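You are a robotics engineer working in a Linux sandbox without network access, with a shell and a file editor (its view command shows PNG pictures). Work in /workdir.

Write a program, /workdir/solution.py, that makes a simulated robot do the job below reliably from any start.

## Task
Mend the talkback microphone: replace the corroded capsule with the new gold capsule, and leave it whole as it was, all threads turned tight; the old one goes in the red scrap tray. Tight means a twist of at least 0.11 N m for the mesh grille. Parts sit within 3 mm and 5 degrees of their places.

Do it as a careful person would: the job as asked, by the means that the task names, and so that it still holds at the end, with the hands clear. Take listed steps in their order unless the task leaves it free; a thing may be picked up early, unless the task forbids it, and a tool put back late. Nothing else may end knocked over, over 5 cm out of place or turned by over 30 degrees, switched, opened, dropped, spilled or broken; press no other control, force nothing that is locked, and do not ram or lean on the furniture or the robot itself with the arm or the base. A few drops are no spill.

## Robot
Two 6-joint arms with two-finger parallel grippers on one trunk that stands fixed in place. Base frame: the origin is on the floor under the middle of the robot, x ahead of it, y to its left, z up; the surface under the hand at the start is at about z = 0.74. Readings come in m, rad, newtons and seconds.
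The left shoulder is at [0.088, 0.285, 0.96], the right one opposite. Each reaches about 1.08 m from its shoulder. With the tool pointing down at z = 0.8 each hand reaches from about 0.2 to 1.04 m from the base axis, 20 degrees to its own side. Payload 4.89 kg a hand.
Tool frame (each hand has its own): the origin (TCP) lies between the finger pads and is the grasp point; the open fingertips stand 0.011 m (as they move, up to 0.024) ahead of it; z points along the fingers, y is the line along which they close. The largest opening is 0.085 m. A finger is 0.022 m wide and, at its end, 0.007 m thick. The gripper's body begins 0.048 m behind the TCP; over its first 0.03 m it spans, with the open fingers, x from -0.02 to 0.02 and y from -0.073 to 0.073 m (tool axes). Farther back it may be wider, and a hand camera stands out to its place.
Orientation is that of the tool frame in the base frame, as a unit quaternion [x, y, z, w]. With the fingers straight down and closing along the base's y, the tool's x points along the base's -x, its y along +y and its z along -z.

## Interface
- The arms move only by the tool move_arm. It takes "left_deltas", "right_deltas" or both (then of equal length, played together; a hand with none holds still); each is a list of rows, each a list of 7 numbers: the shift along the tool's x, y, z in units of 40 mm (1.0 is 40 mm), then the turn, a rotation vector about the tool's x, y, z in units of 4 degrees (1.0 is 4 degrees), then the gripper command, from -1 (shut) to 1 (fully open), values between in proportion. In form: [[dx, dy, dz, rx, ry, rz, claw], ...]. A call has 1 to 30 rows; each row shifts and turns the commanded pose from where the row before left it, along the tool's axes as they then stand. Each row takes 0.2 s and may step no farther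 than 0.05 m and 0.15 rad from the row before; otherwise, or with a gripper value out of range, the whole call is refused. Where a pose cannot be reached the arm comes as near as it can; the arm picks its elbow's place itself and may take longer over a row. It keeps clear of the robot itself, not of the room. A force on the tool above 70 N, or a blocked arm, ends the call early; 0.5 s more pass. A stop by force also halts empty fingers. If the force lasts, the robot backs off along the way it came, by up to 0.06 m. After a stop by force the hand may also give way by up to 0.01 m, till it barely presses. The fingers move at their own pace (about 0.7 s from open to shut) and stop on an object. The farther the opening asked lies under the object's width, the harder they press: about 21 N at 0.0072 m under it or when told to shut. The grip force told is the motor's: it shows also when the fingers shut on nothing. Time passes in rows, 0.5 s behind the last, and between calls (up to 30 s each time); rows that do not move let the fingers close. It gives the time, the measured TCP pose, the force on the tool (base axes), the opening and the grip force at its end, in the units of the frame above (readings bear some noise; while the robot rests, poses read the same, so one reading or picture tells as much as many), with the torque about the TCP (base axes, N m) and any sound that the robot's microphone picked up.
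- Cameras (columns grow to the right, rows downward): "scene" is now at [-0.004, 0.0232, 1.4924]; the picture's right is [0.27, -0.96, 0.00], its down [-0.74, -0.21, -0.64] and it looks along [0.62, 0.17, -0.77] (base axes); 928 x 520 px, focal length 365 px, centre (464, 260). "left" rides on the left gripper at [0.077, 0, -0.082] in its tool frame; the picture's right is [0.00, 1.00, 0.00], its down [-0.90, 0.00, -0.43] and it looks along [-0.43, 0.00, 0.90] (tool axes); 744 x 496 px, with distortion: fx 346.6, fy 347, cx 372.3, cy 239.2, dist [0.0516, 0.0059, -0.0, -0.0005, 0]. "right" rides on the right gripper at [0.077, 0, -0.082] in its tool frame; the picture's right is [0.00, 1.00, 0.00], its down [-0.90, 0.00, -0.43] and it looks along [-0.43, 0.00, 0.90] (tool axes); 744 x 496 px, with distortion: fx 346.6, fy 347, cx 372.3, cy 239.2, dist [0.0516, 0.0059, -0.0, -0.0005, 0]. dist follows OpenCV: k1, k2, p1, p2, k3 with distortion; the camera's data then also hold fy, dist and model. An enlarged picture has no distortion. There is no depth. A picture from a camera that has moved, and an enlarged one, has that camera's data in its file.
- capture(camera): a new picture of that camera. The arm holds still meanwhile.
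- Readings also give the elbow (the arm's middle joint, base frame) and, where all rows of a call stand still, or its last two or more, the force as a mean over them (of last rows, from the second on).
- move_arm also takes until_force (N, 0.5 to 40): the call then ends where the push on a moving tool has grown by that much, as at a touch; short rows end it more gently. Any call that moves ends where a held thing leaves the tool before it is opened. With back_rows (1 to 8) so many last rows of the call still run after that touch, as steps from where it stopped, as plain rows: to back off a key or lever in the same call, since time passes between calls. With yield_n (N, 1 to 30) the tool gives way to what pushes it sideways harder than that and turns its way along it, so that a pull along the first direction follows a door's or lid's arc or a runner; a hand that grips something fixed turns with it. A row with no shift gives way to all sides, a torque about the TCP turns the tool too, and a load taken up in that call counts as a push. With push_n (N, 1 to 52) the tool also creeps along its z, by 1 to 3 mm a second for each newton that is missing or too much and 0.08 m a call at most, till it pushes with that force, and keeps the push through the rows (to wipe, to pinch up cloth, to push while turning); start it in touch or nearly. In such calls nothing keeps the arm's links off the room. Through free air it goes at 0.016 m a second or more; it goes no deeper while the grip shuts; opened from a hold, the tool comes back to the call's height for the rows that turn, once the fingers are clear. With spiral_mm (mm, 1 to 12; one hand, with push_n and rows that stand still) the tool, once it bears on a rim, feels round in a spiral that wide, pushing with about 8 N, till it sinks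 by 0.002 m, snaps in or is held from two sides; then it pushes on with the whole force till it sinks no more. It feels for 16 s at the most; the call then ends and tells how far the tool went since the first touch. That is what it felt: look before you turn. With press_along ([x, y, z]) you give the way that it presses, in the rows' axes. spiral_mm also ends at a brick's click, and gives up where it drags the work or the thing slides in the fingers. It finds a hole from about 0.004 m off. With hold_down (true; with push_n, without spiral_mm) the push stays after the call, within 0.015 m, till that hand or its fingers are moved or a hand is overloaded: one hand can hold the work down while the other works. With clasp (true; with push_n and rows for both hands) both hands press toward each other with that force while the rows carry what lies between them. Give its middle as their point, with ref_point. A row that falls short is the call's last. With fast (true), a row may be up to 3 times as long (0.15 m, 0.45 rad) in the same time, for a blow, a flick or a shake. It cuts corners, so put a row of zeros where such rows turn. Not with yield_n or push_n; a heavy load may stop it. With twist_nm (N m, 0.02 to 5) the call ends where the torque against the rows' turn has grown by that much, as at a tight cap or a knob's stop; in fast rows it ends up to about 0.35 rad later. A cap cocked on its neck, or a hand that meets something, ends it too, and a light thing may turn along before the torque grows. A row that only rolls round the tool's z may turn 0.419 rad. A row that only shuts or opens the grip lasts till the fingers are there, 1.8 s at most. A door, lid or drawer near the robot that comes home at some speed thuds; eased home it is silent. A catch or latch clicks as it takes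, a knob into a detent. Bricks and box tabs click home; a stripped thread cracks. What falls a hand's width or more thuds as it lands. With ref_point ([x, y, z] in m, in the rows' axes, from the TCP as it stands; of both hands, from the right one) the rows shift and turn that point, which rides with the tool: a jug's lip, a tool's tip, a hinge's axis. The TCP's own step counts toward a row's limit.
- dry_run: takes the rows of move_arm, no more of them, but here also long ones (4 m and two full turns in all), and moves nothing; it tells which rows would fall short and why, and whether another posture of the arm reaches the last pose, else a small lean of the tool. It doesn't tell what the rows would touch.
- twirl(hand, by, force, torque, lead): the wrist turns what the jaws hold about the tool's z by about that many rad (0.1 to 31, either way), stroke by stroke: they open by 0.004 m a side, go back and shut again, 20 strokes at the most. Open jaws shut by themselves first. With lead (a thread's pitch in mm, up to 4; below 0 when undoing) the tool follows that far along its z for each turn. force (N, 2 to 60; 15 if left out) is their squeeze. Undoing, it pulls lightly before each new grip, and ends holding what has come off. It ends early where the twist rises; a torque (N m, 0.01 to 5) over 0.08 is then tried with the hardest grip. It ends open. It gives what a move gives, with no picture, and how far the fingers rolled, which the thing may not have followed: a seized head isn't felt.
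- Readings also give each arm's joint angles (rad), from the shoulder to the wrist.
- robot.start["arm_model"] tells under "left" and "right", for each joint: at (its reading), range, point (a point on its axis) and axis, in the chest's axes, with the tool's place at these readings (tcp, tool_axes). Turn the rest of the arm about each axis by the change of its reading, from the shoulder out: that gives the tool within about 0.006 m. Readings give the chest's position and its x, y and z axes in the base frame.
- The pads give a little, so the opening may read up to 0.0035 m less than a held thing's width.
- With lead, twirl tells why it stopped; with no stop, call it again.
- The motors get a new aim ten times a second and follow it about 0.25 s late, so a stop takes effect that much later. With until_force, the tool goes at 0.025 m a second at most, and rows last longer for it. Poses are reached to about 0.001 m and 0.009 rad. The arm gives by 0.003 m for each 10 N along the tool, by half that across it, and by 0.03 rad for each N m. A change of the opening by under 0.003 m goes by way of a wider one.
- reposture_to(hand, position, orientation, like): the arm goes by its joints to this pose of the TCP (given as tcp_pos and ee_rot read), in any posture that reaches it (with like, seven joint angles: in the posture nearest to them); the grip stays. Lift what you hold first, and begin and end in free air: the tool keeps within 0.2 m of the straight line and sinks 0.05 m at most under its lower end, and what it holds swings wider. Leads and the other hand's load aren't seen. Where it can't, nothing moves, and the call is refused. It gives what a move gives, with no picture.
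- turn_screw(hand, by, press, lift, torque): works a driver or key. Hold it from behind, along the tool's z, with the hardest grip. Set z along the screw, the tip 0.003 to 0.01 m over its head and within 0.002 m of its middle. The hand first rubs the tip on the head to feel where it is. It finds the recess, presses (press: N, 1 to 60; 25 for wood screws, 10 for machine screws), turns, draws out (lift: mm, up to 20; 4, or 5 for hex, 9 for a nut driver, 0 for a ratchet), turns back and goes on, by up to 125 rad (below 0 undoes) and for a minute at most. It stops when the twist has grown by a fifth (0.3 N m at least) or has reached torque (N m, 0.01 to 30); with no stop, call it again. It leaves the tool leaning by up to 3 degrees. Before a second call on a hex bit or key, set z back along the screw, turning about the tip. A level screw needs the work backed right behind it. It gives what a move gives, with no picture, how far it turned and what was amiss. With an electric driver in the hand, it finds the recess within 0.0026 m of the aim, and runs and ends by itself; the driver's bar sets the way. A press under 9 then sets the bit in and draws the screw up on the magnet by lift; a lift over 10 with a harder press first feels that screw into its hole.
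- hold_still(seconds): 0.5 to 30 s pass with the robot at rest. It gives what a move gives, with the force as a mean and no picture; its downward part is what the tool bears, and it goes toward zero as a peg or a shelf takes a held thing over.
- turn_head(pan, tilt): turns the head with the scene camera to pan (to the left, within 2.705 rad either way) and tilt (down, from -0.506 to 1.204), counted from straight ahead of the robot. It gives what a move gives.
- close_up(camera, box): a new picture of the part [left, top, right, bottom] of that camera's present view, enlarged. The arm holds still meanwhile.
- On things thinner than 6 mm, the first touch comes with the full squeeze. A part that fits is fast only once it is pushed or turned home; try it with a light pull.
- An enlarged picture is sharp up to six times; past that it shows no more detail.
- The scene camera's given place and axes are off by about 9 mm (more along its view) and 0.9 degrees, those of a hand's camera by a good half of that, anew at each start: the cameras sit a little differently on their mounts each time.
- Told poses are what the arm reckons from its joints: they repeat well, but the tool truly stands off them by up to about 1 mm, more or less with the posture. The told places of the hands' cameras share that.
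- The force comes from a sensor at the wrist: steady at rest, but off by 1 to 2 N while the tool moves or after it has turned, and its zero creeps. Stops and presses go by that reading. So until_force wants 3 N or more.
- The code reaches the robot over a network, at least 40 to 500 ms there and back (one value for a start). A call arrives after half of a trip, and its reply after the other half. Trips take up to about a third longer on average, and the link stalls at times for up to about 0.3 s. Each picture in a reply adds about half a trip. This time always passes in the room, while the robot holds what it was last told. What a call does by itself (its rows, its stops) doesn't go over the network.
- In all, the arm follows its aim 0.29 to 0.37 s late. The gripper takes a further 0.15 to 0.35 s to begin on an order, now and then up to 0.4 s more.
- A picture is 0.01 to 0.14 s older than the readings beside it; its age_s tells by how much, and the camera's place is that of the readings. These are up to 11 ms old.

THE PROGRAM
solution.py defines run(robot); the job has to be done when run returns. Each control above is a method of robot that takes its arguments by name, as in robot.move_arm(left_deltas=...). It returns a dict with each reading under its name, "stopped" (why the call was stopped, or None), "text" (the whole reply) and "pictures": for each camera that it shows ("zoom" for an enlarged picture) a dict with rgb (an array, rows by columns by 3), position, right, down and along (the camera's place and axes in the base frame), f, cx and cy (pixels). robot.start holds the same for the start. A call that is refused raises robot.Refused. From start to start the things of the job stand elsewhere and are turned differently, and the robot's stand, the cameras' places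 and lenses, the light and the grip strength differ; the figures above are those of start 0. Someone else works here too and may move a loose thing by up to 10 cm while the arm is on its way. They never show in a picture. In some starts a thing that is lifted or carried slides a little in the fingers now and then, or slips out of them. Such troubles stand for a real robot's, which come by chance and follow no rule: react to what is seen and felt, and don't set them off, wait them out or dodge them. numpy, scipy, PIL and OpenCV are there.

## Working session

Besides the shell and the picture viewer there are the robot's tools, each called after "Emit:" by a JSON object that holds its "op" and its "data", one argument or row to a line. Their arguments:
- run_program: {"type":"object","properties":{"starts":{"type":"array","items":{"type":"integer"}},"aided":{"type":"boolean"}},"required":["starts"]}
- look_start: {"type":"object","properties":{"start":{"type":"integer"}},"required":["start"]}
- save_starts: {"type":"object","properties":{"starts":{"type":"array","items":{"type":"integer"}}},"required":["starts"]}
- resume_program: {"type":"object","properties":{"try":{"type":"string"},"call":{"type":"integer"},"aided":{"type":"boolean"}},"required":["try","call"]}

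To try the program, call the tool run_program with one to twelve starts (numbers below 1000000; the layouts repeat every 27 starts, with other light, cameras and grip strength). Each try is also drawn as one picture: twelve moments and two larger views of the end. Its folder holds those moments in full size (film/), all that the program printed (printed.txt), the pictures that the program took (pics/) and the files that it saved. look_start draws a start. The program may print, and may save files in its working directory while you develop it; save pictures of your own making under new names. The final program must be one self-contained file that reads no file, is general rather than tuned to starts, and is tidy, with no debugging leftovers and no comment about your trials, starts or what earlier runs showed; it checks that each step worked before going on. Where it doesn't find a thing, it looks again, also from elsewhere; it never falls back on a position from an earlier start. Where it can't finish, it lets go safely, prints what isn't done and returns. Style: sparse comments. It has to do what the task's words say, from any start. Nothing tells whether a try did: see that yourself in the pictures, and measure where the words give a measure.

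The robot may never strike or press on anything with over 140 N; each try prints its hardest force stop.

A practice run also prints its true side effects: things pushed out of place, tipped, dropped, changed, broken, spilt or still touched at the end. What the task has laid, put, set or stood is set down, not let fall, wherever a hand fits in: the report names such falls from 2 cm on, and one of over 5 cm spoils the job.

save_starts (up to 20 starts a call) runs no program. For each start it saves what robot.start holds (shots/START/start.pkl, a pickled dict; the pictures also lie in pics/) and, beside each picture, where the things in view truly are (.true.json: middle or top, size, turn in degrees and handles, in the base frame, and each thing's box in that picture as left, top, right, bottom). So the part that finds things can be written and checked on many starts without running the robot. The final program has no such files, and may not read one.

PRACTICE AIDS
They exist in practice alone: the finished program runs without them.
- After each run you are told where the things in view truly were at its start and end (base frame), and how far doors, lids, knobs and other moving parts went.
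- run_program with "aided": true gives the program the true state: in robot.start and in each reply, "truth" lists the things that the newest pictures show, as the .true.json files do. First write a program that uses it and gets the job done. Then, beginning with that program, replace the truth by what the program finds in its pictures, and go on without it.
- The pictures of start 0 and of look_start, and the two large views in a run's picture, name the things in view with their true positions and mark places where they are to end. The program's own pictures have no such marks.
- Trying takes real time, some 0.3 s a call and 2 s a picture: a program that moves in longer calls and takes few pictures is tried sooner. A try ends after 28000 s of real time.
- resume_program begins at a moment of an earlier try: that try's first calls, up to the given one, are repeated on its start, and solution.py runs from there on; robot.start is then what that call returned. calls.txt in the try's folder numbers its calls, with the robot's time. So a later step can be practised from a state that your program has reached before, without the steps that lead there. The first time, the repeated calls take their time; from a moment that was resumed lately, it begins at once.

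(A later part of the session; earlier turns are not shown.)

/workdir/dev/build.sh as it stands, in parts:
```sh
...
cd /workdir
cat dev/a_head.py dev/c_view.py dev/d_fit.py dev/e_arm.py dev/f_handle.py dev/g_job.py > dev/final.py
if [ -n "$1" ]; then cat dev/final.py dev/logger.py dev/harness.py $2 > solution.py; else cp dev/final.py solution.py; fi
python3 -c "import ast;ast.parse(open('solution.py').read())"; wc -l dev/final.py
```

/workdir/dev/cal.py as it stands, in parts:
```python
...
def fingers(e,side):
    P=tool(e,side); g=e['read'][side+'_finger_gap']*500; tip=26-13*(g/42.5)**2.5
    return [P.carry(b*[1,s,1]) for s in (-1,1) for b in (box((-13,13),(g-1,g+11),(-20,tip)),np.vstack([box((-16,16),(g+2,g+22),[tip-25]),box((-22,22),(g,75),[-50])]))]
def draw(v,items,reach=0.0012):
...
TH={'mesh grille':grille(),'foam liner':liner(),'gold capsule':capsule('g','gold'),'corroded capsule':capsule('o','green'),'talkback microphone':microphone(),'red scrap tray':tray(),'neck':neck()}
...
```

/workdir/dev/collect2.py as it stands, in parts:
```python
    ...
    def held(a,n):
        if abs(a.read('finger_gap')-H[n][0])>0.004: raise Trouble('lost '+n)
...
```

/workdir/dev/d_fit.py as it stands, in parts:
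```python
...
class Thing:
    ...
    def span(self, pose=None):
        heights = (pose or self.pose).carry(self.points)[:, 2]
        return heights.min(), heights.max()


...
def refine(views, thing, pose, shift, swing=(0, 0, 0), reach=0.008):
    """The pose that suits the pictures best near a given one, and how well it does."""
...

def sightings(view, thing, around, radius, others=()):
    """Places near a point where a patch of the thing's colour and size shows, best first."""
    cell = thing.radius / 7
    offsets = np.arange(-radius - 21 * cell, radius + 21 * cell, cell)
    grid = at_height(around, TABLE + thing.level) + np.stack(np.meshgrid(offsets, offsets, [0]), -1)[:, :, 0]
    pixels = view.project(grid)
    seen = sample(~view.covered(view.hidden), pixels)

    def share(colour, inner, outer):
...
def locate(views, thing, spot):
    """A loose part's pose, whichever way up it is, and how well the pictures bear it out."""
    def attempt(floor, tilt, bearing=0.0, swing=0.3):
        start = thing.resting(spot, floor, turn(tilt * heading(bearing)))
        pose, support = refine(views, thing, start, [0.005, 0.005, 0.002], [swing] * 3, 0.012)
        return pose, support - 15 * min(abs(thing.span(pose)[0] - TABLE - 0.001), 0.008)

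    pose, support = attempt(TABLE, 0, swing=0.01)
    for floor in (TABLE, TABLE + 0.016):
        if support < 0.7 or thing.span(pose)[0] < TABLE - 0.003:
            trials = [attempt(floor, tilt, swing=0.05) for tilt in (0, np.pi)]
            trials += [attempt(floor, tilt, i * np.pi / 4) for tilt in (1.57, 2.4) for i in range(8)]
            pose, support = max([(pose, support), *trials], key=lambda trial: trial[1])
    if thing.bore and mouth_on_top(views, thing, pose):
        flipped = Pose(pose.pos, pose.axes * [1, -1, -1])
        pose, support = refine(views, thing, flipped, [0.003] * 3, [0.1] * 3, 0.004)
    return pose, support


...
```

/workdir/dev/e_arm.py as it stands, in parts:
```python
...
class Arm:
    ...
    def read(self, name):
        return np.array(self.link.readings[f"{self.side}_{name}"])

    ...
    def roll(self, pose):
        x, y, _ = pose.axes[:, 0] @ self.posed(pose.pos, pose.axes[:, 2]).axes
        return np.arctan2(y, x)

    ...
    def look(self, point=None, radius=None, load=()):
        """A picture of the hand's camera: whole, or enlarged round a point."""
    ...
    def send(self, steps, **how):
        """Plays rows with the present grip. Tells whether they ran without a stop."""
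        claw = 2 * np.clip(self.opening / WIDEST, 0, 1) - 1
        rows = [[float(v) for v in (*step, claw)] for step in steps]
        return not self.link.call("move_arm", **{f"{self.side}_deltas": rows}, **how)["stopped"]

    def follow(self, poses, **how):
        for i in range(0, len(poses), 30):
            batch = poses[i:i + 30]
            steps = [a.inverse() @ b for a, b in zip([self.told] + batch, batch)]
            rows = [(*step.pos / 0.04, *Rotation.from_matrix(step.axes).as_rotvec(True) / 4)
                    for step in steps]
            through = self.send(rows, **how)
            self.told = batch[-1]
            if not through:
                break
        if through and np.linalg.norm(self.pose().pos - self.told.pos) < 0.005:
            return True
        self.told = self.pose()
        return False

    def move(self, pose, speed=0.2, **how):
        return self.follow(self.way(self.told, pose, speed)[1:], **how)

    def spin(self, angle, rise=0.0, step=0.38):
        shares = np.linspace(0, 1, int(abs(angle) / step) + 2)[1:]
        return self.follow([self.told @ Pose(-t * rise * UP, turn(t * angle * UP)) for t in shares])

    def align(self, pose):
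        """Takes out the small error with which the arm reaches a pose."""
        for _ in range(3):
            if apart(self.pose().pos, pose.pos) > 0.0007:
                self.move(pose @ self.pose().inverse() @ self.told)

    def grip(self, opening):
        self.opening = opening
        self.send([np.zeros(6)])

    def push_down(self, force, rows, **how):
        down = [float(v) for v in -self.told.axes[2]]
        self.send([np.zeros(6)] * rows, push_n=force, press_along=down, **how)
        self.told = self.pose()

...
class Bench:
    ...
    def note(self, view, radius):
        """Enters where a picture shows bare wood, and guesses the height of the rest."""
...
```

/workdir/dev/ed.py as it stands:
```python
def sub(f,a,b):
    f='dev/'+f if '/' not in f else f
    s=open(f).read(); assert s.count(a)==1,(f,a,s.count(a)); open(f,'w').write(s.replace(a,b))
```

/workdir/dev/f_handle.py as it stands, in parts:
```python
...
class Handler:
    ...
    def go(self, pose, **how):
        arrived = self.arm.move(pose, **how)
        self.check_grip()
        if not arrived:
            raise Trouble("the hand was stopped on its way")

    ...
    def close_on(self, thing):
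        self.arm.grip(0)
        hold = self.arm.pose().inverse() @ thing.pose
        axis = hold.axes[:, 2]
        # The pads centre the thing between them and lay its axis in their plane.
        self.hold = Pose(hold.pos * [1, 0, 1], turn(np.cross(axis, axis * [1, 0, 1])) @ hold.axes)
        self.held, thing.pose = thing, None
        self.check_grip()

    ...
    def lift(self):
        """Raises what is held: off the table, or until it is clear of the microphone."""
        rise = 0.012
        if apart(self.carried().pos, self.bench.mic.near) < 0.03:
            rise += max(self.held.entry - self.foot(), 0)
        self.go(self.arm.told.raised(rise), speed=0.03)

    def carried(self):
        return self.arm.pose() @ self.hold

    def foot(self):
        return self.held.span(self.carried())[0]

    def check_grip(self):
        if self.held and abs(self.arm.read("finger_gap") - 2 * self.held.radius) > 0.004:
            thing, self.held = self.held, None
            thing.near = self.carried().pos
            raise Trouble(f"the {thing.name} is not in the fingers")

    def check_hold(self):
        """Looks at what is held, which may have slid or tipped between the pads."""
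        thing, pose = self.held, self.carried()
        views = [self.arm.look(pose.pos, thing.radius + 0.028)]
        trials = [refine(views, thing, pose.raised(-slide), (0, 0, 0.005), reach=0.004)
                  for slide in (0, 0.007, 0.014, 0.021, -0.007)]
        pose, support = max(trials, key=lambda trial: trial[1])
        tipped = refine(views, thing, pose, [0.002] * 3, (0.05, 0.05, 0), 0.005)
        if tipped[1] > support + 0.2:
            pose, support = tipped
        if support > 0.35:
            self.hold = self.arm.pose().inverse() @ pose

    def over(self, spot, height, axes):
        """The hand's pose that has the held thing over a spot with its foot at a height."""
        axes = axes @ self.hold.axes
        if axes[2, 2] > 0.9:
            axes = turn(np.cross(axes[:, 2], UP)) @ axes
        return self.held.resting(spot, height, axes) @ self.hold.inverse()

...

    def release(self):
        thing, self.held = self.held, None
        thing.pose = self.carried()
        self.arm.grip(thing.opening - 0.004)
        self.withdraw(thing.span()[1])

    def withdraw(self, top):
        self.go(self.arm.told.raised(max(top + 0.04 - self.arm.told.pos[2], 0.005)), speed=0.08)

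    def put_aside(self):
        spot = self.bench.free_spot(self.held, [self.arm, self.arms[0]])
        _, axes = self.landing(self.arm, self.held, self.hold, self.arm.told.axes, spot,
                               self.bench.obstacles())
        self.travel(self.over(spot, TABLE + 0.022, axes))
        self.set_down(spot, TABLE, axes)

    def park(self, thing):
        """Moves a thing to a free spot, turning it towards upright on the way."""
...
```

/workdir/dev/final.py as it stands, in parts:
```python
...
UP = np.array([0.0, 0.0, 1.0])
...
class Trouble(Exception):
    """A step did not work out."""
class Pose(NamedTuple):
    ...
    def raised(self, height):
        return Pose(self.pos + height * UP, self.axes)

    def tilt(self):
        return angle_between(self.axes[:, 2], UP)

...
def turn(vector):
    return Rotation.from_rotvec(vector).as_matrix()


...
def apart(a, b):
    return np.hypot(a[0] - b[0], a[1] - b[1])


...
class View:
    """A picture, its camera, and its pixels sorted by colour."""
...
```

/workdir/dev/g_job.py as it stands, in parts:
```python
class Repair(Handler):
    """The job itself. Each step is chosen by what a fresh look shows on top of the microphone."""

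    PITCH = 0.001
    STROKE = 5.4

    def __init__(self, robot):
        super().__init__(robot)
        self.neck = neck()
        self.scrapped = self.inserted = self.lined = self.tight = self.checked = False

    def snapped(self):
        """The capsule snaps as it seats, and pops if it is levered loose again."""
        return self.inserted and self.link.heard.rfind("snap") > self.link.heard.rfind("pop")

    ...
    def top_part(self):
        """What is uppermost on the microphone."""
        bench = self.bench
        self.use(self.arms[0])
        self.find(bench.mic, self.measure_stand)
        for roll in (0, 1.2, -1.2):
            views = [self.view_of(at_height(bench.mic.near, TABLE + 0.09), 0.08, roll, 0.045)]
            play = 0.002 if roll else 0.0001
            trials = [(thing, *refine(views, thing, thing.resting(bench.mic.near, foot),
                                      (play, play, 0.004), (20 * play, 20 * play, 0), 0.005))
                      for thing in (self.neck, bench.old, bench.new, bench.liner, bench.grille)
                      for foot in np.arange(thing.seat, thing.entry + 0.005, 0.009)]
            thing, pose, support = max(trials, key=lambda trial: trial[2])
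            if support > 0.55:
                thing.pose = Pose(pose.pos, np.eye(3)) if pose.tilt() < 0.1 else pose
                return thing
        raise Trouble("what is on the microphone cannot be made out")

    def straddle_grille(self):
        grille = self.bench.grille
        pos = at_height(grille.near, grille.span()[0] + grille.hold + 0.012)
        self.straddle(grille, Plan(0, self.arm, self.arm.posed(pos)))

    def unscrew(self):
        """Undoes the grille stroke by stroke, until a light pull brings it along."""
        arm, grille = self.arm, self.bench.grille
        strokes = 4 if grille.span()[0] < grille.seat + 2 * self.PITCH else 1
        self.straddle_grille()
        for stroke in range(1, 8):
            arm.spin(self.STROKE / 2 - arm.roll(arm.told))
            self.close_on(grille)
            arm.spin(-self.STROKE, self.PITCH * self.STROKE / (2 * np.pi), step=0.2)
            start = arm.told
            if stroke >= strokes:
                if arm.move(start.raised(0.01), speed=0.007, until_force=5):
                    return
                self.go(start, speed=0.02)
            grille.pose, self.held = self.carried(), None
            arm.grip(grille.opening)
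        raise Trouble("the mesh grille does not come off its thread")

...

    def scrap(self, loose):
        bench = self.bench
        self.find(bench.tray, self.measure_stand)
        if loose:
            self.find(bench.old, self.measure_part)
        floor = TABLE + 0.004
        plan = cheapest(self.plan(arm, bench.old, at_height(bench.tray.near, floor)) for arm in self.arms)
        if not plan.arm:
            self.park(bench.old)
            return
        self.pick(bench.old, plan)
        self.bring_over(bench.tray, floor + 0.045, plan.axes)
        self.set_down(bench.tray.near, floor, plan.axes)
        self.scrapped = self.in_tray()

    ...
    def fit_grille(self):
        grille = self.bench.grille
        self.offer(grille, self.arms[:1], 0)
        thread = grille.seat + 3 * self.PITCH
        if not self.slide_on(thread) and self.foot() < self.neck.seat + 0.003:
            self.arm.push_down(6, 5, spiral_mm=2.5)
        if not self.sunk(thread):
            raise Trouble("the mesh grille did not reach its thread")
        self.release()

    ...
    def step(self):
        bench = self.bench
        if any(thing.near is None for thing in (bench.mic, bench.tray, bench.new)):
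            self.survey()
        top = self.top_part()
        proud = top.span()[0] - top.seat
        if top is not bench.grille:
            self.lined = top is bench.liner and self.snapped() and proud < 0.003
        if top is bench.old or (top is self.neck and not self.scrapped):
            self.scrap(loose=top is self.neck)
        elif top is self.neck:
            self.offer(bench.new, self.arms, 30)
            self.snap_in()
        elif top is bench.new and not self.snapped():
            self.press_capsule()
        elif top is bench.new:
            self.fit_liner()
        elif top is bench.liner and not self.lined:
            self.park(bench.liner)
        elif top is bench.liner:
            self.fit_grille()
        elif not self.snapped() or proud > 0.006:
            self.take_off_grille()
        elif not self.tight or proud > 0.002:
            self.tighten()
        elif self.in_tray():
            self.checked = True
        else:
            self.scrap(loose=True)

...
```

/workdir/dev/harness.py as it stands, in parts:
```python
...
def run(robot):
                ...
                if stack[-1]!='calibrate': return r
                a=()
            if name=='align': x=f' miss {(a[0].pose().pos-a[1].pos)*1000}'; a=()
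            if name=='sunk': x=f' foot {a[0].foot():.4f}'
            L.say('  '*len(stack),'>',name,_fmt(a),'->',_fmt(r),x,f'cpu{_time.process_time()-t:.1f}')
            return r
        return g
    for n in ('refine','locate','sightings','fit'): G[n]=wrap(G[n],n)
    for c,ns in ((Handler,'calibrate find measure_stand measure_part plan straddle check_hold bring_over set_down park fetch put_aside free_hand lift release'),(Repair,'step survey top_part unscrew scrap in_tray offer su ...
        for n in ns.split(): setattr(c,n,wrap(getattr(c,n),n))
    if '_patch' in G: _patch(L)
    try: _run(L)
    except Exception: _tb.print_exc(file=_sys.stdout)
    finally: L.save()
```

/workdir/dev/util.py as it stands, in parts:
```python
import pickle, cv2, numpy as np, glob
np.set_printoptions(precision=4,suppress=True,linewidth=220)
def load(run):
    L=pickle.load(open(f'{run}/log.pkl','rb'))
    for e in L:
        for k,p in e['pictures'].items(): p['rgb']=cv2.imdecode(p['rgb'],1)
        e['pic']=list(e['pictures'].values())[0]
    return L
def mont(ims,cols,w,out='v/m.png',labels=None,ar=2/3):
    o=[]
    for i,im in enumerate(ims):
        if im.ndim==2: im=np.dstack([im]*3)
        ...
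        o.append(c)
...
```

```bash
cd /workdir && head -40 runs/020_start11/printed.txt | cut -c1-200
```

```text
 94.0 right [0.6911, -0.2784, 0.844] yaw 155.3 F [-7.1, 7.7, -4.1] T [-0.42, -0.82, 0.03] gap 0.0444 40.5 []
grip 96.1 right [0.691, -0.2784, 0.844] yaw 155.4 F [-6.0, 3.74, -6.68] T [-0.62, -0.87, 0.02] gap 0.0633 0.1 []
back 100.0 right [0.6913, -0.2794, 0.8434] yaw -154.2 F [6.6, -2.8, 5.5] T [0.49, 0.94, -0.03] gap 0.0633 0.1 []
close 103.0 right [0.6912, -0.2789, 0.8435] yaw -154.3 F [-0.16, 0.22, -0.12] T [-0.03, -0.02, 0.02] gap 0.0441 40.4 []
turn 105.3 right [0.6915, -0.2789, 0.8434] yaw -76.6 F [-1.7, 1.2, -2.2] T [-0.19, -0.32, 0.01] gap 0.0441 40.7 []
    T talkback microphone [0.691, -0.279, 0.774] [0.124, 0.124, 0.068] -168.0 0 [0.74, 0.808]
    T gold capsule [0.435, -0.387, 0.757] [0.024, 0.024, 0.034] -109.0 0 [0.74, 0.774]
    T mesh grille [0.691, -0.279, 0.831] [0.043, 0.043, 0.06] 65.0 0 [0.801, 0.862]
turn 107.5 right [0.6918, -0.2786, 0.8437] yaw 0.9 F [-5.1, 6.1, -6.4] T [-0.41, -1.0, 0.02] gap 0.0441 40.3 []
    T mesh grille [0.691, -0.279, 0.832] [0.043, 0.043, 0.06] 142.0 0 [0.801, 0.862]
turn 109.8 right [0.6914, -0.2781, 0.8437] yaw 77.8 F [-8.9, 8.0, -10.4] T [-0.89, -1.48, 0.04] gap 0.0441 40.7 []
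    T mesh grille [0.691, -0.279, 0.832] [0.043, 0.043, 0.06] -141.0 0 [0.801, 0.862]
turn 112.0 right [0.6911, -0.2786, 0.8436] yaw 155.3 F [-12.5, 10.5, -13.1] T [-1.09, -1.69, 0.05] gap 0.0441 40.8 []
    T mesh grille [0.692, -0.28, 0.832] [0.043, 0.043, 0.06] -63.0 0 [0.801, 0.862]
grip 113.5 right [0.6908, -0.2793, 0.8439] yaw 155.3 F [-12.49, 7.99, -12.77] T [-1.13, -1.75, 0.05] gap 0.0626 0.1 []
back 117.3 right [0.6908, -0.2791, 0.8436] yaw -154.3 F [0.3, 0.0, 0.2] T [0.01, 0.06, 0.02] gap 0.0626 0.1 []
close 120.3 right [0.691, -0.2789, 0.8438] yaw -154.2 F [-0.12, -0.02, 0.12] T [0.02, -0.01, 0.0] gap 0.0427 39.4 []
turn 122.6 right [0.6916, -0.2789, 0.8437] yaw -76.8 F [-1.6, 1.5, -2.5] T [-0.26, -0.35, 0.02] gap 0.0427 40.5 []
    T mesh grille [0.691, -0.279, 0.831] [0.043, 0.043, 0.06] 13.0 0 [0.801, 0.862]
turn 124.8 right [0.6919, -0.2786, 0.8438] yaw 0.6 F [-2.2, 5.5, -6.2] T [-0.52, -1.14, 0.03] gap 0.0427 40.3 []
    T mesh grille [0.691, -0.279, 0.832] [0.043, 0.043, 0.06] 91.0 0 [0.801, 0.862]
turn 127.0 right [0.6914, -0.2779, 0.8435] yaw 78.1 F [-6.2, 9.5, -10.7] T [-0.78, -1.6, 0.01] gap 0.0427 39.7 []
    T mesh grille [0.691, -0.279, 0.832] [0.043, 0.043, 0.06] 168.0 0 [0.801, 0.862]
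turn 129.3 right [0.6908, -0.2783, 0.8438] yaw 155.3 F [-11.6, 9.7, -13.0] T [-1.16, -1.83, 0.03] gap 0.0427 39.5 []
    T mesh grille [0.691, -0.279, 0.831] [0.043, 0.043, 0.06] -115.0 0 [0.801, 0.862]
grip 130.7 right [0.6913, -0.2793, 0.8437] yaw 155.0 F [-12.52, 7.69, -13.09] T [-1.23, -1.86, 0.05] gap 0.0626 0.0 []
close 133.7 right [0.6917, -0.2786, 0.8442] yaw 155.0 F [-0.07, 0.46, 0.71] T [-0.04, 0.0, 0.0] gap 0.0427 39.6 []
in 139.4 right [0.6916, -0.2779, 0.8437] yaw -65.7 F [9.9, -5.2, 9.9] T [0.92, 1.39, -0.05] gap 0.0427 40.3 []
    T mesh grille [0.691, -0.279, 0.831] [0.043, 0.043, 0.06] 24.0 0 [0.801, 0.861]
grip 141.7 right [0.6912, -0.2788, 0.8443] yaw -65.7 F [9.86, -5.26, 9.5] T [0.93, 1.44, -0.04] gap 0.0626 0.1 []
close 144.0 right [0.6917, -0.2786, 0.8446] yaw -65.7 F [-0.3, 0.1, 2.4] T [0.0, -0.03, 0.01] gap 0.0427 40.2 []
pull 145.5 right [0.6917, -0.2786, 0.8446] yaw -65.7 F [-0.7, 0.3, 0.0] T [-0.05, 0.03, 0.01] gap 0.0427 40.4 ['stopped in row 5 (right hand): the force on the tool changed by as muc']
up 146.6 right [0.6917, -0.2786, 0.8446] yaw -65.7 F [0.1, 0.2, -2.2] T [-0.03, 0.01, 0.01] gap 0.0427 39.5 []
up 147.6 right [0.6917, -0.2786, 0.8446] yaw -65.7 F [0.2, 0.3, -5.0] T [-0.03, 0.02, 0.0] gap 0.0427 39.7 []
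up 148.6 right [0.6917, -0.2786, 0.8446] yaw -65.7 F [0.1, 0.4, -10.9] T [-0.03, -0.03, 0.01] gap 0.0427 40.0 []
up 149.7 right [0.6917, -0.2786, 0.8447] yaw -65.7 F [0.0, 0.3, -14.3] T [-0.02, 0.01, -0.01] gap 0.0427 40.3 []
    T talkback microphone [0.692, -0.279, 0.774] [0.124, 0.124, 0.068] -168.0 0 [0.74, 0.808]
up 150.7 right [0.6919, -0.2788, 0.8457] yaw -65.7 F [-0.3, 0.1, -14.9] T [-0.05, -0.05, 0.0] gap 0.0427 39.8 []
    T talkback microphone [0.692, -0.279, 0.775] [0.124, 0.124, 0.068] -168.0 0 [0.741, 0.809]
    T mesh grille [0.692, -0.279, 0.832] [0.043, 0.043, 0.06] 24.0 0 [0.802, 0.862]
```

```bash
cd /workdir && grep 'calibrate \[' runs/018_start1/trace.txt | cut -c1-200; cat > dev/t_hold.py <<'E'
exec(open('dev/cal.py').read())
import re
L=load('runs/018_start1')
tr=open('runs/018_start1/trace.txt').read()
ms=[np.array(m.split(),float)/1000 for m in re.findall(r'mount \[([^\]]*)\]',tr)]
ims=[]
for n,side,p in ((126,'right',[0.5821,0.1195,0.7799]),(163,'left',[0.6512,0.1985,0.7782])):
    e=[e for e in L if e['n']==n][0]
    v=View(e['pic'],ms[side=='right'],fingers(e,side)); t=TH['gold capsule']; T=np.array(e['truth']['gold capsule']['centre'])
    P=Pose(np.array(p),np.eye(3))
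    for name,a in (('z',((0,0,.005),(0,0,0),.004)),('3d',([.005]*3,(0,0,0),.006)),('3dt',([.005]*3,(.05,.05,0),.006)),('3dt',([.002,.002,.008],(.02,.02,0),.006))):
        q,s=refine([v],t,P,*a); print(n,name,(q.pos-T)*1000,np.degrees(q.tilt()),s); ims.append(draw(v,[(t,q)]))
mont(ims,4,480)
E
python3 dev/t_hold.py
```

```text
       > calibrate [,microphone,[0.7254 0.0681 0.74  ]] -> True  mount [-2.0599 -2.6694  6.6235 -6.0737  2.3391  1.6547] ERR microphone [ 0.4  0.5 17. ] tilt 0.0/0 cpu0.6
             > calibrate [,microphone,[0.7145 0.0614 0.74  ]] -> True  mount [ 1.4231  0.4955 -9.411  -5.416   5.7461  2.7653] ERR microphone [ 0.5 -1.1 17. ] tilt 0.0/0 cpu0.6
126 z [-1.9     3.5    10.4566] 0.0 0.44737672658812494
126 3d [-0.8843 -0.1786  1.287 ] 0.0 0.9153311912096215
126 3dt [-0.7188 -0.5168 -0.2038] 1.4146221885904031 0.8991612020596912
126 3dt [-0.8797 -0.2236  1.0957] 0.27955215423122387 0.9176187710035307
163 z [-0.8    -0.5     1.5021] 0.0 0.5464815076617423
163 3d [1.309  1.4977 1.0125] 0.0 0.6749238616484644
163 3dt [2.7886 2.7094 0.6095] 2.3787902634188725 0.725899004586969
163 3dt [1.6621 1.7547 0.9295] 0.5693434664002875 0.6783298441163942
```

View /workdir/v/m.png

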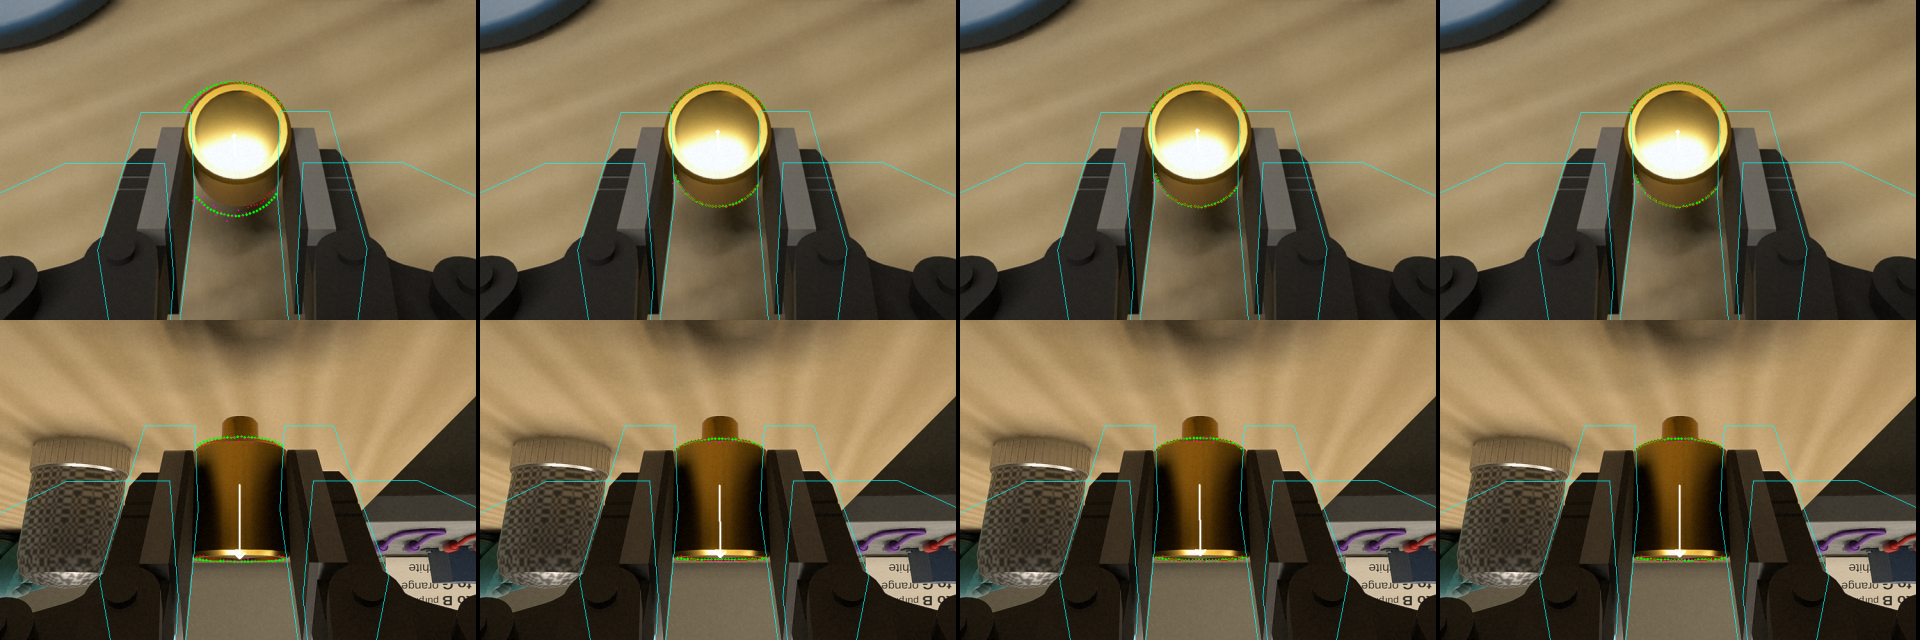

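```bash
cd /workdir && python3 - <<'E'
import sys; sys.path.insert(0,'dev')
from ed import sub
sub('f_handle.py','''        trials = [refine(views, thing, pose.raised(-slide), (0, 0, 0.005), reach=0.004)
                  for slide in (0, 0.007, 0.014, 0.021, -0.007)]
        pose, support = max(trials, key=lambda trial: trial[1])
        tipped = refine(views, thing, pose, [0.002] * 3, (0.05, 0.05, 0), 0.005)
        if tipped[1] > support + 0.2:
            pose, support = tipped
        if support > 0.35:
''','''        starts = [pose.raised(-slide) for slide in (0, 0.007, 0.014, 0.021, -0.007)]
        slid = likeliest(refine(views, thing, start, (0, 0, 0.005), reach=0.004) for start in starts)
        tipped = likeliest(refine(views, thing, start, (0.002, 0.002, 0.008), (0.03, 0.03, 0), 0.006)
                           for start in starts)
        pose, support = tipped if tipped[1] > slid[1] + 0.3 else slid
        if support > 0.35:
''')
sub('d_fit.py','''def sightings(''','''def likeliest(trials):
    return max(trials, key=lambda trial: trial[-1])


def sightings(''')
sub('d_fit.py','max([(pose, support), *trials], key=lambda trial: trial[1])','likeliest([(pose, support), *trials])')
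sub('g_job.py','max(trials, key=lambda trial: trial[2])','likeliest(trials)')
sub('e_arm.py','''        if through and np.linalg.norm(self.pose().pos - self.told.pos) < 0.005:
            return True
        self.told = self.pose()
        return False
''','''        arrived = through and np.linalg.norm(self.pose().pos - self.told.pos) < 0.01
        if not arrived or "yield_n" in how:
            self.told = self.pose()
        return arrived
''')
sub('e_arm.py','''    def spin(self, angle, rise=0.0, step=0.38):
        shares = np.linspace(0, 1, int(abs(angle) / step) + 2)[1:]
        return self.follow([self.told @ Pose(-t * rise * UP, turn(t * angle * UP)) for t in shares])
''','''    def spin(self, angle, step=0.38):
        angles = np.linspace(0, angle, int(abs(angle) / step) + 2)[1:]
        self.follow([Pose(self.told.pos, self.told.axes @ turn(a * UP)) for a in angles])
''')
sub('e_arm.py','''    def grip(self, opening):
        self.opening = opening
        self.send([np.zeros(6)])
''','''    def grip(self, opening, **how):
        self.opening = opening
        self.follow([self.told], **how)
''')
sub('f_handle.py','''        self.arm.grip(0)
        hold = self''','''        self.arm.grip(0, yield_n=1)
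        hold = self''')
sub('f_handle.py','''        rise = 0.012
        if apart(self.carried().pos, self.bench.mic.near) < 0.03:
            rise += max(self.held.entry - self.foot(), 0)
        self.go(self.arm.told.raised(rise), speed=0.03)
''','''        start, rise = self.arm.told, 0.012
        if apart(self.carried().pos, self.bench.mic.near) < 0.03:
            rise += max(self.held.entry - self.foot(), 0)
        before = self.arm.read("contact_force")[2]
        self.go(start.raised(rise), speed=0.03)
        if min(before, 0) - self.arm.read("contact_force")[2] > 9:
            self.go(start, speed=0.02)
            self.release()
            raise Trouble("the microphone came along")
''')
sub('f_handle.py','''        for _ in range(3):
            self.check_hold()
            free = self.arm.move(self.over(spot, floor - 0.006, axes), speed=0.018, until_force=4)
            self.check_grip()
            if free or self.foot() < floor + 0.0025:
                break
        self.release()
''','''        for _ in range(3):
            self.check_hold()
            self.arm.move(self.over(spot, floor - 0.006, axes), speed=0.018, until_force=4)
            self.check_grip()
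            if self.foot() < floor + 0.003:
                break
        if self.foot() > floor + 0.01:
            self.go(self.arm.told.raised(0.08))
            self.bench.note(self.look(), 0.3)
            raise Trouble(f"the place for the {self.held.name} is not free")
        self.release()
''')
s=open('dev/g_job.py').read()
a=s.index('    def unscrew'); b=s.index('    def scrap(')
s=s[:a]+'''    def comes_along(self):
        """Tries the grille with a light pull."""
        arm = self.arm
        self.close_on(self.bench.grille)
        start = arm.told
        arm.move(start.raised(0.01), speed=0.007, until_force=8, yield_n=1)
        if arm.told.pos[2] - start.pos[2] < 0.003:
            self.let_go()
        return bool(self.held)

    def unscrew(self):
        """Undoes the grille stroke by stroke, and ends holding it."""
        arm, grille = self.arm, self.bench.grille
        turns = self.TURNS - (grille.span()[0] - grille.seat) / self.PITCH
        self.straddle_grille()
        for stroke in range(8):
            if stroke * self.STROKE > 2 * np.pi * round(turns) - 0.1 and self.comes_along():
                return
            arm.spin(self.STROKE / 2 - arm.roll(arm.told))
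            self.close_on(grille)
            arm.spin(-self.STROKE, step=0.2)
            self.let_go()
        raise Trouble("the mesh grille does not come off its thread")

    def take_off_grille(self):
        grille = self.bench.grille
        self.tight = False
        if grille.span()[0] > grille.seat + 0.006:
            self.park(grille)
        else:
            self.unscrew()
            self.lift()
            self.put_aside()

'''+s[b:]
open('dev/g_job.py','w').write(s)
sub('g_job.py','''    PITCH = 0.001
''','''    PITCH = 0.001
    TURNS = 3
''')
sub('g_job.py','grille.seat + 3 * self.PITCH','grille.seat + self.TURNS * self.PITCH')
sub('f_handle.py','''    def release(self):
        thing, self.held = self.held, None
        thing.pose = self.carried()
        self.arm.grip(thing.opening - 0.004)
        self.withdraw(thing.span()[1])
''','''    def let_go(self):
        thing, self.held = self.held, None
        thing.pose = self.carried()
        self.arm.grip(thing.opening - 0.004)
        return thing

    def release(self):
        self.withdraw(self.let_go().span()[1])
''')
sub('g_job.py','''        elif not self.snapped() or proud > 0.006:
            self.take_off_grille()
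        elif not self.tight or proud > 0.002:
''','''        elif not self.snapped() or proud > (0.002 if self.tight else 0.006):
            self.take_off_grille()
        elif not self.tight:
''')
sub('harness.py','offer sunk','comes_along offer sunk')
E
cat > dev/sum.sh <<'E'
#!/bin/bash
# summary of a run's trace
for r in "$@"; do echo "== $r"; grep '> top_part\|> locate\|> check_hold\|> calibrate\|> sunk\|> align\|!! step\|comes_along \[\|heard\|> park\|twirl' $r/trace.txt | sed 's/ cpu.*//; s/^ *//' | cut -c1-${W:-170}; done
E
chmod +x dev/sum.sh; bash dev/build.sh dev
```

```text
1283 dev/final.py
```

Emit:
{"op": "run_program", "data": {
  "starts": [2,3,5,9,10,12,13,14,15,17,22,25],
  "aided": true
}}

```text
start 2: the program ran to its end; ended at 584 s after 211 calls; force stops 0; side effects: none; picture: runs/021_start2/film.png
truly, at the start (base frame, m): talkback microphone middle [0.78, 0.122, 0.774], turned -73.0 degrees; gold capsule middle [0.914, -0.108, 0.757], turned -86.0 degrees; mesh grille middle [0.78, 0.122, 0.828], turned -73.0 degrees; red scrap tray top [0.969, 0.102, 0.744], turned -149.0 degrees
truly, at the end (base frame, m): talkback microphone middle [0.78, 0.122, 0.774], turned -73.0 degrees; mesh grille middle [0.78, 0.122, 0.828], turned -80.0 degrees; corroded capsule middle [0.971, 0.101, 0.761], turned -73.0 degrees; red scrap tray top [0.97, 0.102, 0.744], turned -149.0 degrees
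The microphone is mended.

start 3: the program ran to its end; ended at 528 s after 197 calls; force stops 0; side effects: none; picture: runs/021_start3/film.png
truly, at the start (base frame, m): talkback microphone middle [0.713, 0.161, 0.774], turned -100.0 degrees; gold capsule middle [0.644, -0.082, 0.757], turned -66.0 degrees; mesh grille middle [0.713, 0.161, 0.828], turned -100.0 degrees; red scrap tray top [0.883, 0.053, 0.744], turned -120.0 degrees; capsule holder middle [0.598, 0.074, 0.748], turned -135.0 degrees; microphone leaflet middle [0.947, -0.147, 0.873], turned -135.0 degrees; red scrap tray middle [0.883, 0.053, 0.752], turned -120.0 degrees; folded teal t-shirt middle [0.979, 0.24, 0.771], turned -134.0 degrees
truly, at the end (base frame, m): talkback microphone middle [0.713, 0.161, 0.774], turned -109.0 degrees; foam liner middle [0.713, 0.161, 0.825], turned -112.0 degrees; gold capsule middle [0.713, 0.161, 0.817], turned -60.0 degrees; mesh grille middle [0.713, 0.161, 0.828], turned -105.0 degrees; corroded capsule middle [0.884, 0.052, 0.761], turned -86.0 degrees; red scrap tray top [0.883, 0.053, 0.744], turned -120.0 degrees
Setback: the foam liner is no longer where it was.
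The microphone is mended.

start 5: the program ran to its end; ended at 433 s after 194 calls; force stops 0; side effects: none; picture: runs/021_start5/film.png
truly, at the start (base frame, m): talkback microphone middle [0.697, 0.161, 0.774], turned -160.0 degrees; gold capsule middle [0.709, -0.047, 0.757], turned 97.0 degrees; mesh grille middle [0.697, 0.161, 0.828], turned -160.0 degrees; red scrap tray top [0.871, -0.06, 0.744], turned -146.0 degrees; capsule holder middle [0.598, -0.067, 0.748], turned -135.0 degrees; microphone leaflet middle [0.881, -0.316, 0.873], turned -132.0 degrees; red scrap tray middle [0.871, -0.06, 0.752], turned -146.0 degrees
truly, at the end (base frame, m): talkback microphone middle [0.697, 0.161, 0.774], turned -160.0 degrees; gold capsule middle [0.697, 0.161, 0.817], turned 112.0 degrees; mesh grille middle [0.697, 0.161, 0.828], turned -169.0 degrees; corroded capsule middle [0.871, -0.061, 0.761], turned -175.0 degrees; red scrap tray top [0.871, -0.06, 0.744], turned -146.0 degrees
The microphone is mended.

start 9: the program ran to its end; ended at 440 s after 182 calls; force stops 0; side effects: none; picture: runs/021_start9/film.png
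truly, at the start (base frame, m): talkback microphone middle [0.633, 0.158, 0.774], turned -117.0 degrees; gold capsule middle [0.865, -0.063, 0.757], turned -149.0 degrees; mesh grille middle [0.633, 0.158, 0.828], turned -117.0 degrees; red scrap tray top [0.837, 0.034, 0.744], turned -124.0 degrees; capsule holder middle [0.598, 0.004, 0.748], turned -135.0 degrees; microphone leaflet middle [0.902, -0.229, 0.873], turned -134.0 degrees; red scrap tray middle [0.837, 0.034, 0.752], turned -124.0 degrees
truly, at the end (base frame, m): talkback microphone middle [0.633, 0.158, 0.774], turned -117.0 degrees; gold capsule middle [0.633, 0.158, 0.817], turned -134.0 degrees; mesh grille middle [0.633, 0.158, 0.828], turned -104.0 degrees; corroded capsule middle [0.837, 0.034, 0.761], turned -117.0 degrees; red scrap tray top [0.837, 0.034, 0.744], turned -124.0 degrees
The microphone is mended.

start 10: the program ran to its end; ended at 449 s after 184 calls; force stops 0; side effects: none; picture: runs/021_start10/film.png
truly, at the start (base frame, m): talkback microphone middle [0.774, -0.003, 0.774], turned -122.0 degrees; gold capsule middle [0.516, 0.0, 0.757], turned 81.0 degrees; mesh grille middle [0.774, -0.003, 0.828], turned -122.0 degrees; red scrap tray top [0.857, -0.164, 0.744], turned -111.0 degrees; microphone leaflet middle [0.951, -0.351, 0.873], turned -135.0 degrees; capsule holder middle [0.633, -0.103, 0.748], turned -135.0 degrees; red scrap tray middle [0.857, -0.164, 0.752], turned -111.0 degrees
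truly, at the end (base frame, m): talkback microphone middle [0.774, -0.003, 0.774], turned -123.0 degrees; gold capsule middle [0.774, -0.003, 0.817], turned 96.0 degrees; mesh grille middle [0.774, -0.003, 0.828], turned -132.0 degrees; corroded capsule middle [0.858, -0.166, 0.761], turned -138.0 degrees; red scrap tray top [0.857, -0.164, 0.744], turned -111.0 degrees
The microphone is mended.

start 12: the program ran to its end; ended at 439 s after 185 calls; force stops 0; side effects: none; picture: runs/021_start12/film.png
truly, at the start (base frame, m): talkback microphone middle [0.642, 0.057, 0.774], turned -139.0 degrees; gold capsule middle [0.761, 0.088, 0.757], turned -18.0 degrees; mesh grille middle [0.642, 0.057, 0.828], turned -139.0 degrees; red scrap tray top [0.752, -0.072, 0.744], turned -111.0 degrees; capsule holder middle [0.562, -0.032, 0.748], turned -135.0 degrees; red scrap tray middle [0.752, -0.072, 0.752], turned -111.0 degrees; microphone leaflet middle [0.852, -0.28, 0.873], turned -131.0 degrees
truly, at the end (base frame, m): talkback microphone middle [0.642, 0.057, 0.774], turned -139.0 degrees; gold capsule middle [0.642, 0.057, 0.817], turned -27.0 degrees; mesh grille middle [0.642, 0.057, 0.828], turned -148.0 degrees; corroded capsule middle [0.753, -0.072, 0.761], turned -169.0 degrees; red scrap tray top [0.752, -0.072, 0.744], turned -111.0 degrees
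The microphone is mended.

start 13: the program ran to its end; ended at 461 s after 188 calls; force stops 0; side effects: none; picture: runs/021_start13/film.png
truly, at the start (base frame, m): talkback microphone middle [0.742, 0.185, 0.774], turned -132.0 degrees; gold capsule middle [0.873, 0.114, 0.757], turned 174.0 degrees; mesh grille middle [0.742, 0.185, 0.828], turned -132.0 degrees; red scrap tray top [0.905, 0.012, 0.744], turned 45.0 degrees; capsule holder middle [0.668, 0.004, 0.748], turned -135.0 degrees
truly, at the end (base frame, m): talkback microphone middle [0.741, 0.185, 0.774], turned -132.0 degrees; mesh grille middle [0.741, 0.185, 0.828], turned -139.0 degrees; corroded capsule middle [0.908, 0.012, 0.761], turned -132.0 degrees; red scrap tray top [0.905, 0.012, 0.744], turned 45.0 degrees
The microphone is mended.

start 14: the program ran to its end; ended at 458 s after 197 calls; force stops 0; side effects: none; picture: runs/021_start14/film.png
truly, at the start (base frame, m): talkback microphone middle [0.69, 0.121, 0.774], turned -150.0 degrees; gold capsule middle [0.555, 0.159, 0.757], turned 102.0 degrees; mesh grille middle [0.69, 0.121, 0.828], turned -150.0 degrees; red scrap tray top [0.853, 0.043, 0.744], turned -117.0 degrees; capsule holder middle [0.562, 0.039, 0.748], turned -135.0 degrees; microphone leaflet middle [0.857, -0.229, 0.873], turned -136.0 degrees; red scrap tray middle [0.853, 0.043, 0.752], turned -117.0 degrees
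truly, at the end (base frame, m): talkback microphone middle [0.69, 0.121, 0.774], turned -149.0 degrees; gold capsule middle [0.69, 0.121, 0.817], turned 103.0 degrees; mesh grille middle [0.69, 0.121, 0.828], turned -141.0 degrees; corroded capsule middle [0.855, 0.042, 0.761], turned -134.0 degrees; red scrap tray top [0.853, 0.043, 0.744], turned -117.0 degrees
Setback: the foam liner is no longer where it was.
The microphone is mended.

start 15: the program ran to its end; ended at 456 s after 185 calls; force stops 0; side effects: none; picture: runs/021_start15/film.png
truly, at the start (base frame, m): talkback microphone middle [0.702, 0.21, 0.774], turned -164.0 degrees; gold capsule middle [0.535, 0.042, 0.757], turned -41.0 degrees; mesh grille middle [0.702, 0.21, 0.828], turned -164.0 degrees; red scrap tray top [0.856, 0.087, 0.744], turned -144.0 degrees; capsule holder middle [0.598, 0.074, 0.748], turned -135.0 degrees; microphone leaflet middle [0.898, -0.17, 0.873], turned -130.0 degrees; red scrap tray middle [0.856, 0.087, 0.752], turned -144.0 degrees
truly, at the end (base frame, m): talkback microphone middle [0.701, 0.21, 0.774], turned -165.0 degrees; mesh grille middle [0.701, 0.21, 0.828], turned -157.0 degrees; corroded capsule middle [0.857, 0.088, 0.761], turned -164.0 degrees; red scrap tray top [0.856, 0.087, 0.744], turned -144.0 degrees
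The microphone is mended.

start 17: the program ran to its end; ended at 423 s after 176 calls; force stops 0; side effects: none; picture: runs/021_start17/film.png
truly, at the start (base frame, m): talkback microphone middle [0.733, 0.148, 0.774], turned -135.0 degrees; gold capsule middle [0.794, 0.004, 0.757], turned 143.0 degrees; mesh grille middle [0.733, 0.148, 0.828], turned -135.0 degrees; red scrap tray top [0.754, -0.122, 0.744], turned -110.0 degrees; capsule holder middle [0.598, -0.067, 0.748], turned -135.0 degrees; red scrap tray middle [0.754, -0.122, 0.752], turned -110.0 degrees; microphone leaflet middle [0.908, -0.331, 0.873], turned -136.0 degrees
truly, at the end (base frame, m): talkback microphone middle [0.733, 0.149, 0.774], turned -138.0 degrees; gold capsule middle [0.733, 0.149, 0.817], turned 159.0 degrees; mesh grille middle [0.733, 0.149, 0.828], turned -130.0 degrees; corroded capsule middle [0.755, -0.122, 0.761], turned -165.0 degrees; red scrap tray top [0.754, -0.122, 0.744], turned -110.0 degrees
The microphone is mended.

start 22: the program ran to its end; ended at 557 s after 269 calls; force stops 0; side effects: none; picture: runs/021_start22/film.png
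truly, at the start (base frame, m): talkback microphone middle [0.691, -0.286, 0.774], turned 158.0 degrees; gold capsule middle [0.515, -0.299, 0.757], turned -116.0 degrees; mesh grille middle [0.691, -0.286, 0.828], turned 158.0 degrees; red scrap tray top [0.606, -0.503, 0.744], turned -90.0 degrees; capsule holder middle [0.525, -0.37, 0.748], turned -180.0 degrees; red scrap tray middle [0.606, -0.503, 0.752], turned -90.0 degrees; microphone leaflet middle [0.539, -0.737, 0.873], turned 176.0 degrees
truly, at the end (base frame, m): talkback microphone middle [0.691, -0.286, 0.774], turned 158.0 degrees; gold capsule middle [0.691, -0.286, 0.817], turned -123.0 degrees; mesh grille middle [0.691, -0.286, 0.828], turned 145.0 degrees; corroded capsule middle [0.607, -0.502, 0.761], turned 128.0 degrees; red scrap tray top [0.606, -0.503, 0.744], turned -90.0 degrees; capsule holder middle [0.525, -0.37, 0.748], turned -180.0 degrees; red scrap tray middle [0.606, -0.503, 0.752], turned -90.0 degrees
Setback: the gold capsule did not snap in.
The microphone is mended.

start 25: the program ran to its end; ended at 432 s after 183 calls; force stops 0; side effects: none; picture: runs/021_start25/film.png
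truly, at the start (base frame, m): talkback microphone middle [0.682, 0.107, 0.774], turned -76.0 degrees; gold capsule middle [0.785, -0.083, 0.757], turned 54.0 degrees; mesh grille middle [0.682, 0.107, 0.828], turned -76.0 degrees; red scrap tray top [0.882, -0.035, 0.744], turned -108.0 degrees; capsule holder middle [0.633, -0.032, 0.748], turned -135.0 degrees; microphone leaflet middle [0.941, -0.282, 0.873], turned -131.0 degrees; red scrap tray middle [0.882, -0.035, 0.752], turned -108.0 degrees
truly, at the end (base frame, m): talkback microphone middle [0.681, 0.107, 0.774], turned -78.0 degrees; gold capsule middle [0.681, 0.107, 0.817], turned 66.0 degrees; mesh grille middle [0.681, 0.107, 0.828], turned -73.0 degrees; corroded capsule middle [0.883, -0.036, 0.761], turned -106.0 degrees; red scrap tray top [0.882, -0.035, 0.744], turned -108.0 degrees
The microphone is mended.
```

```bash
cd /workdir; for r in runs/021_*; do echo "== $r: $(grep ' tighten twirl' $r/trace.txt | grep -o 'rolled: [0-9.]*' | tr '\n' ' ') | $(grep ' tighten move_arm' $r/trace.txt | grep -o 'Tz [-0-9.]*' | cut -c4- | tr '\n' ' ') | $(grep -o 'heard: [a-z, ]*' $r/trace.txt | cut -c8- | tr '\n' ' ')"; done; for s in 3 17 25; do echo == $s; grep -B1 'T talkback' runs/021_start$s/trace.txt | cut -c1-250 | tail -n +3; done
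```

```text
== runs/021_start10: rolled: 18.326 rolled: 0.332  | 0.01 0.2 0.2 0.21 0.54 0.01 0.0  | pop snap 
== runs/021_start12: rolled: 18.326 rolled: 0.332  | -0.02 0.19 0.19 0.19 0.33 0.0 -0.01  | pop snap 
== runs/021_start13: rolled: 18.326 rolled: 0.297  | -0.02 0.07 0.17 0.18 0.19 0.2 0.21 0.2 0.21 0.4 0.0 -0.01  | pop snap 
== runs/021_start14: rolled: 18.326 rolled: 0.314  | -0.01 0.2 0.19 0.19 0.5 0.0 -0.01  | pop snap 
== runs/021_start15: rolled: 18.326 rolled: 0.332  | 0.0 0.2 0.2 0.23 0.53 0.0 -0.01  | pop snap 
== runs/021_start17: rolled: 18.326 rolled: 0.297  | 0.02 0.19 0.51 -0.01 -0.02  | pop snap 
== runs/021_start2: rolled: 18.326 rolled: 0.332  | -0.03 0.19 0.18 0.29 -0.02 -0.03  | pop snap 
== runs/021_start22: rolled: 18.326 rolled: 0.332  | -0.04 0.21 0.19 0.2 0.44 0.02 -0.02  | pop snap pop snap pop snap 
== runs/021_start25: rolled: 18.326 rolled: 0.175  | 0.0 0.2 0.2 0.5 0.0 -0.01  | pop snap 
== runs/021_start3: rolled: 18.326 rolled: 0.314  | 0.01 0.19 0.18 0.36 0.0 0.0  | pop snap 
== runs/021_start5: rolled: 18.326 rolled: 0.332  | 0.0 0.2 0.18 0.21 0.23 0.18 0.16 0.33 0.0 0.0  | pop snap 
== runs/021_start9: rolled: 18.326 rolled: 0.314  | -0.02 0.2 0.21 0.32 0.0 -0.02  | pop snap 
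== 3
== 17
--
150 fit_grille move_arm 288.3 left [0.7326, 0.1483, 0.8444] q6 -0.044 F [-0.07, 0.01, 0.94] Tz -0.01 gap 0.0441 26.9 {'push_n': 4, 'press_along': [-0.0, -0.0, 1.0], 'yield_n': 1} 
      T talkback microphone [0.733, 0.149, 0.774] -135.0 0 [0.74, 0.808]
--
161 tighten twirl 396.6 left [0.7332, 0.148, 0.8451] q6 0.044 F [0.15, 0.32, 0.14] Tz 0.0 gap 0.0644 0.2 {'by': 22, 'force': 25, 'lead': 1.0, 'torque': 0.17} ['fingers rolled: 0.297', 'strokes: 2', 'stopped: the twist at the wrist rose to the torque 
      T talkback microphone [0.733, 0.148, 0.774] -137.0 0 [0.74, 0.808]
--
164 tighten move_arm 400.6 left [0.7332, 0.148, 0.8452] q6 0.0 F [-0.9, 0.1, 0.0] Tz 0.51 gap 0.0431 26.3  
      T talkback microphone [0.733, 0.149, 0.774] -138.0 0 [0.74, 0.808]
== 25
--
155 fit_grille move_arm 298.3 left [0.6816, 0.1074, 0.8445] q6 0.096 F [0.2, -0.17, 0.41] Tz 0.01 gap 0.0427 28.2 {'push_n': 4, 'press_along': [-0.014, -0.005, 1.0], 'yield_n': 1} 
      T talkback microphone [0.681, 0.107, 0.774] -76.0 0 [0.74, 0.808]
```

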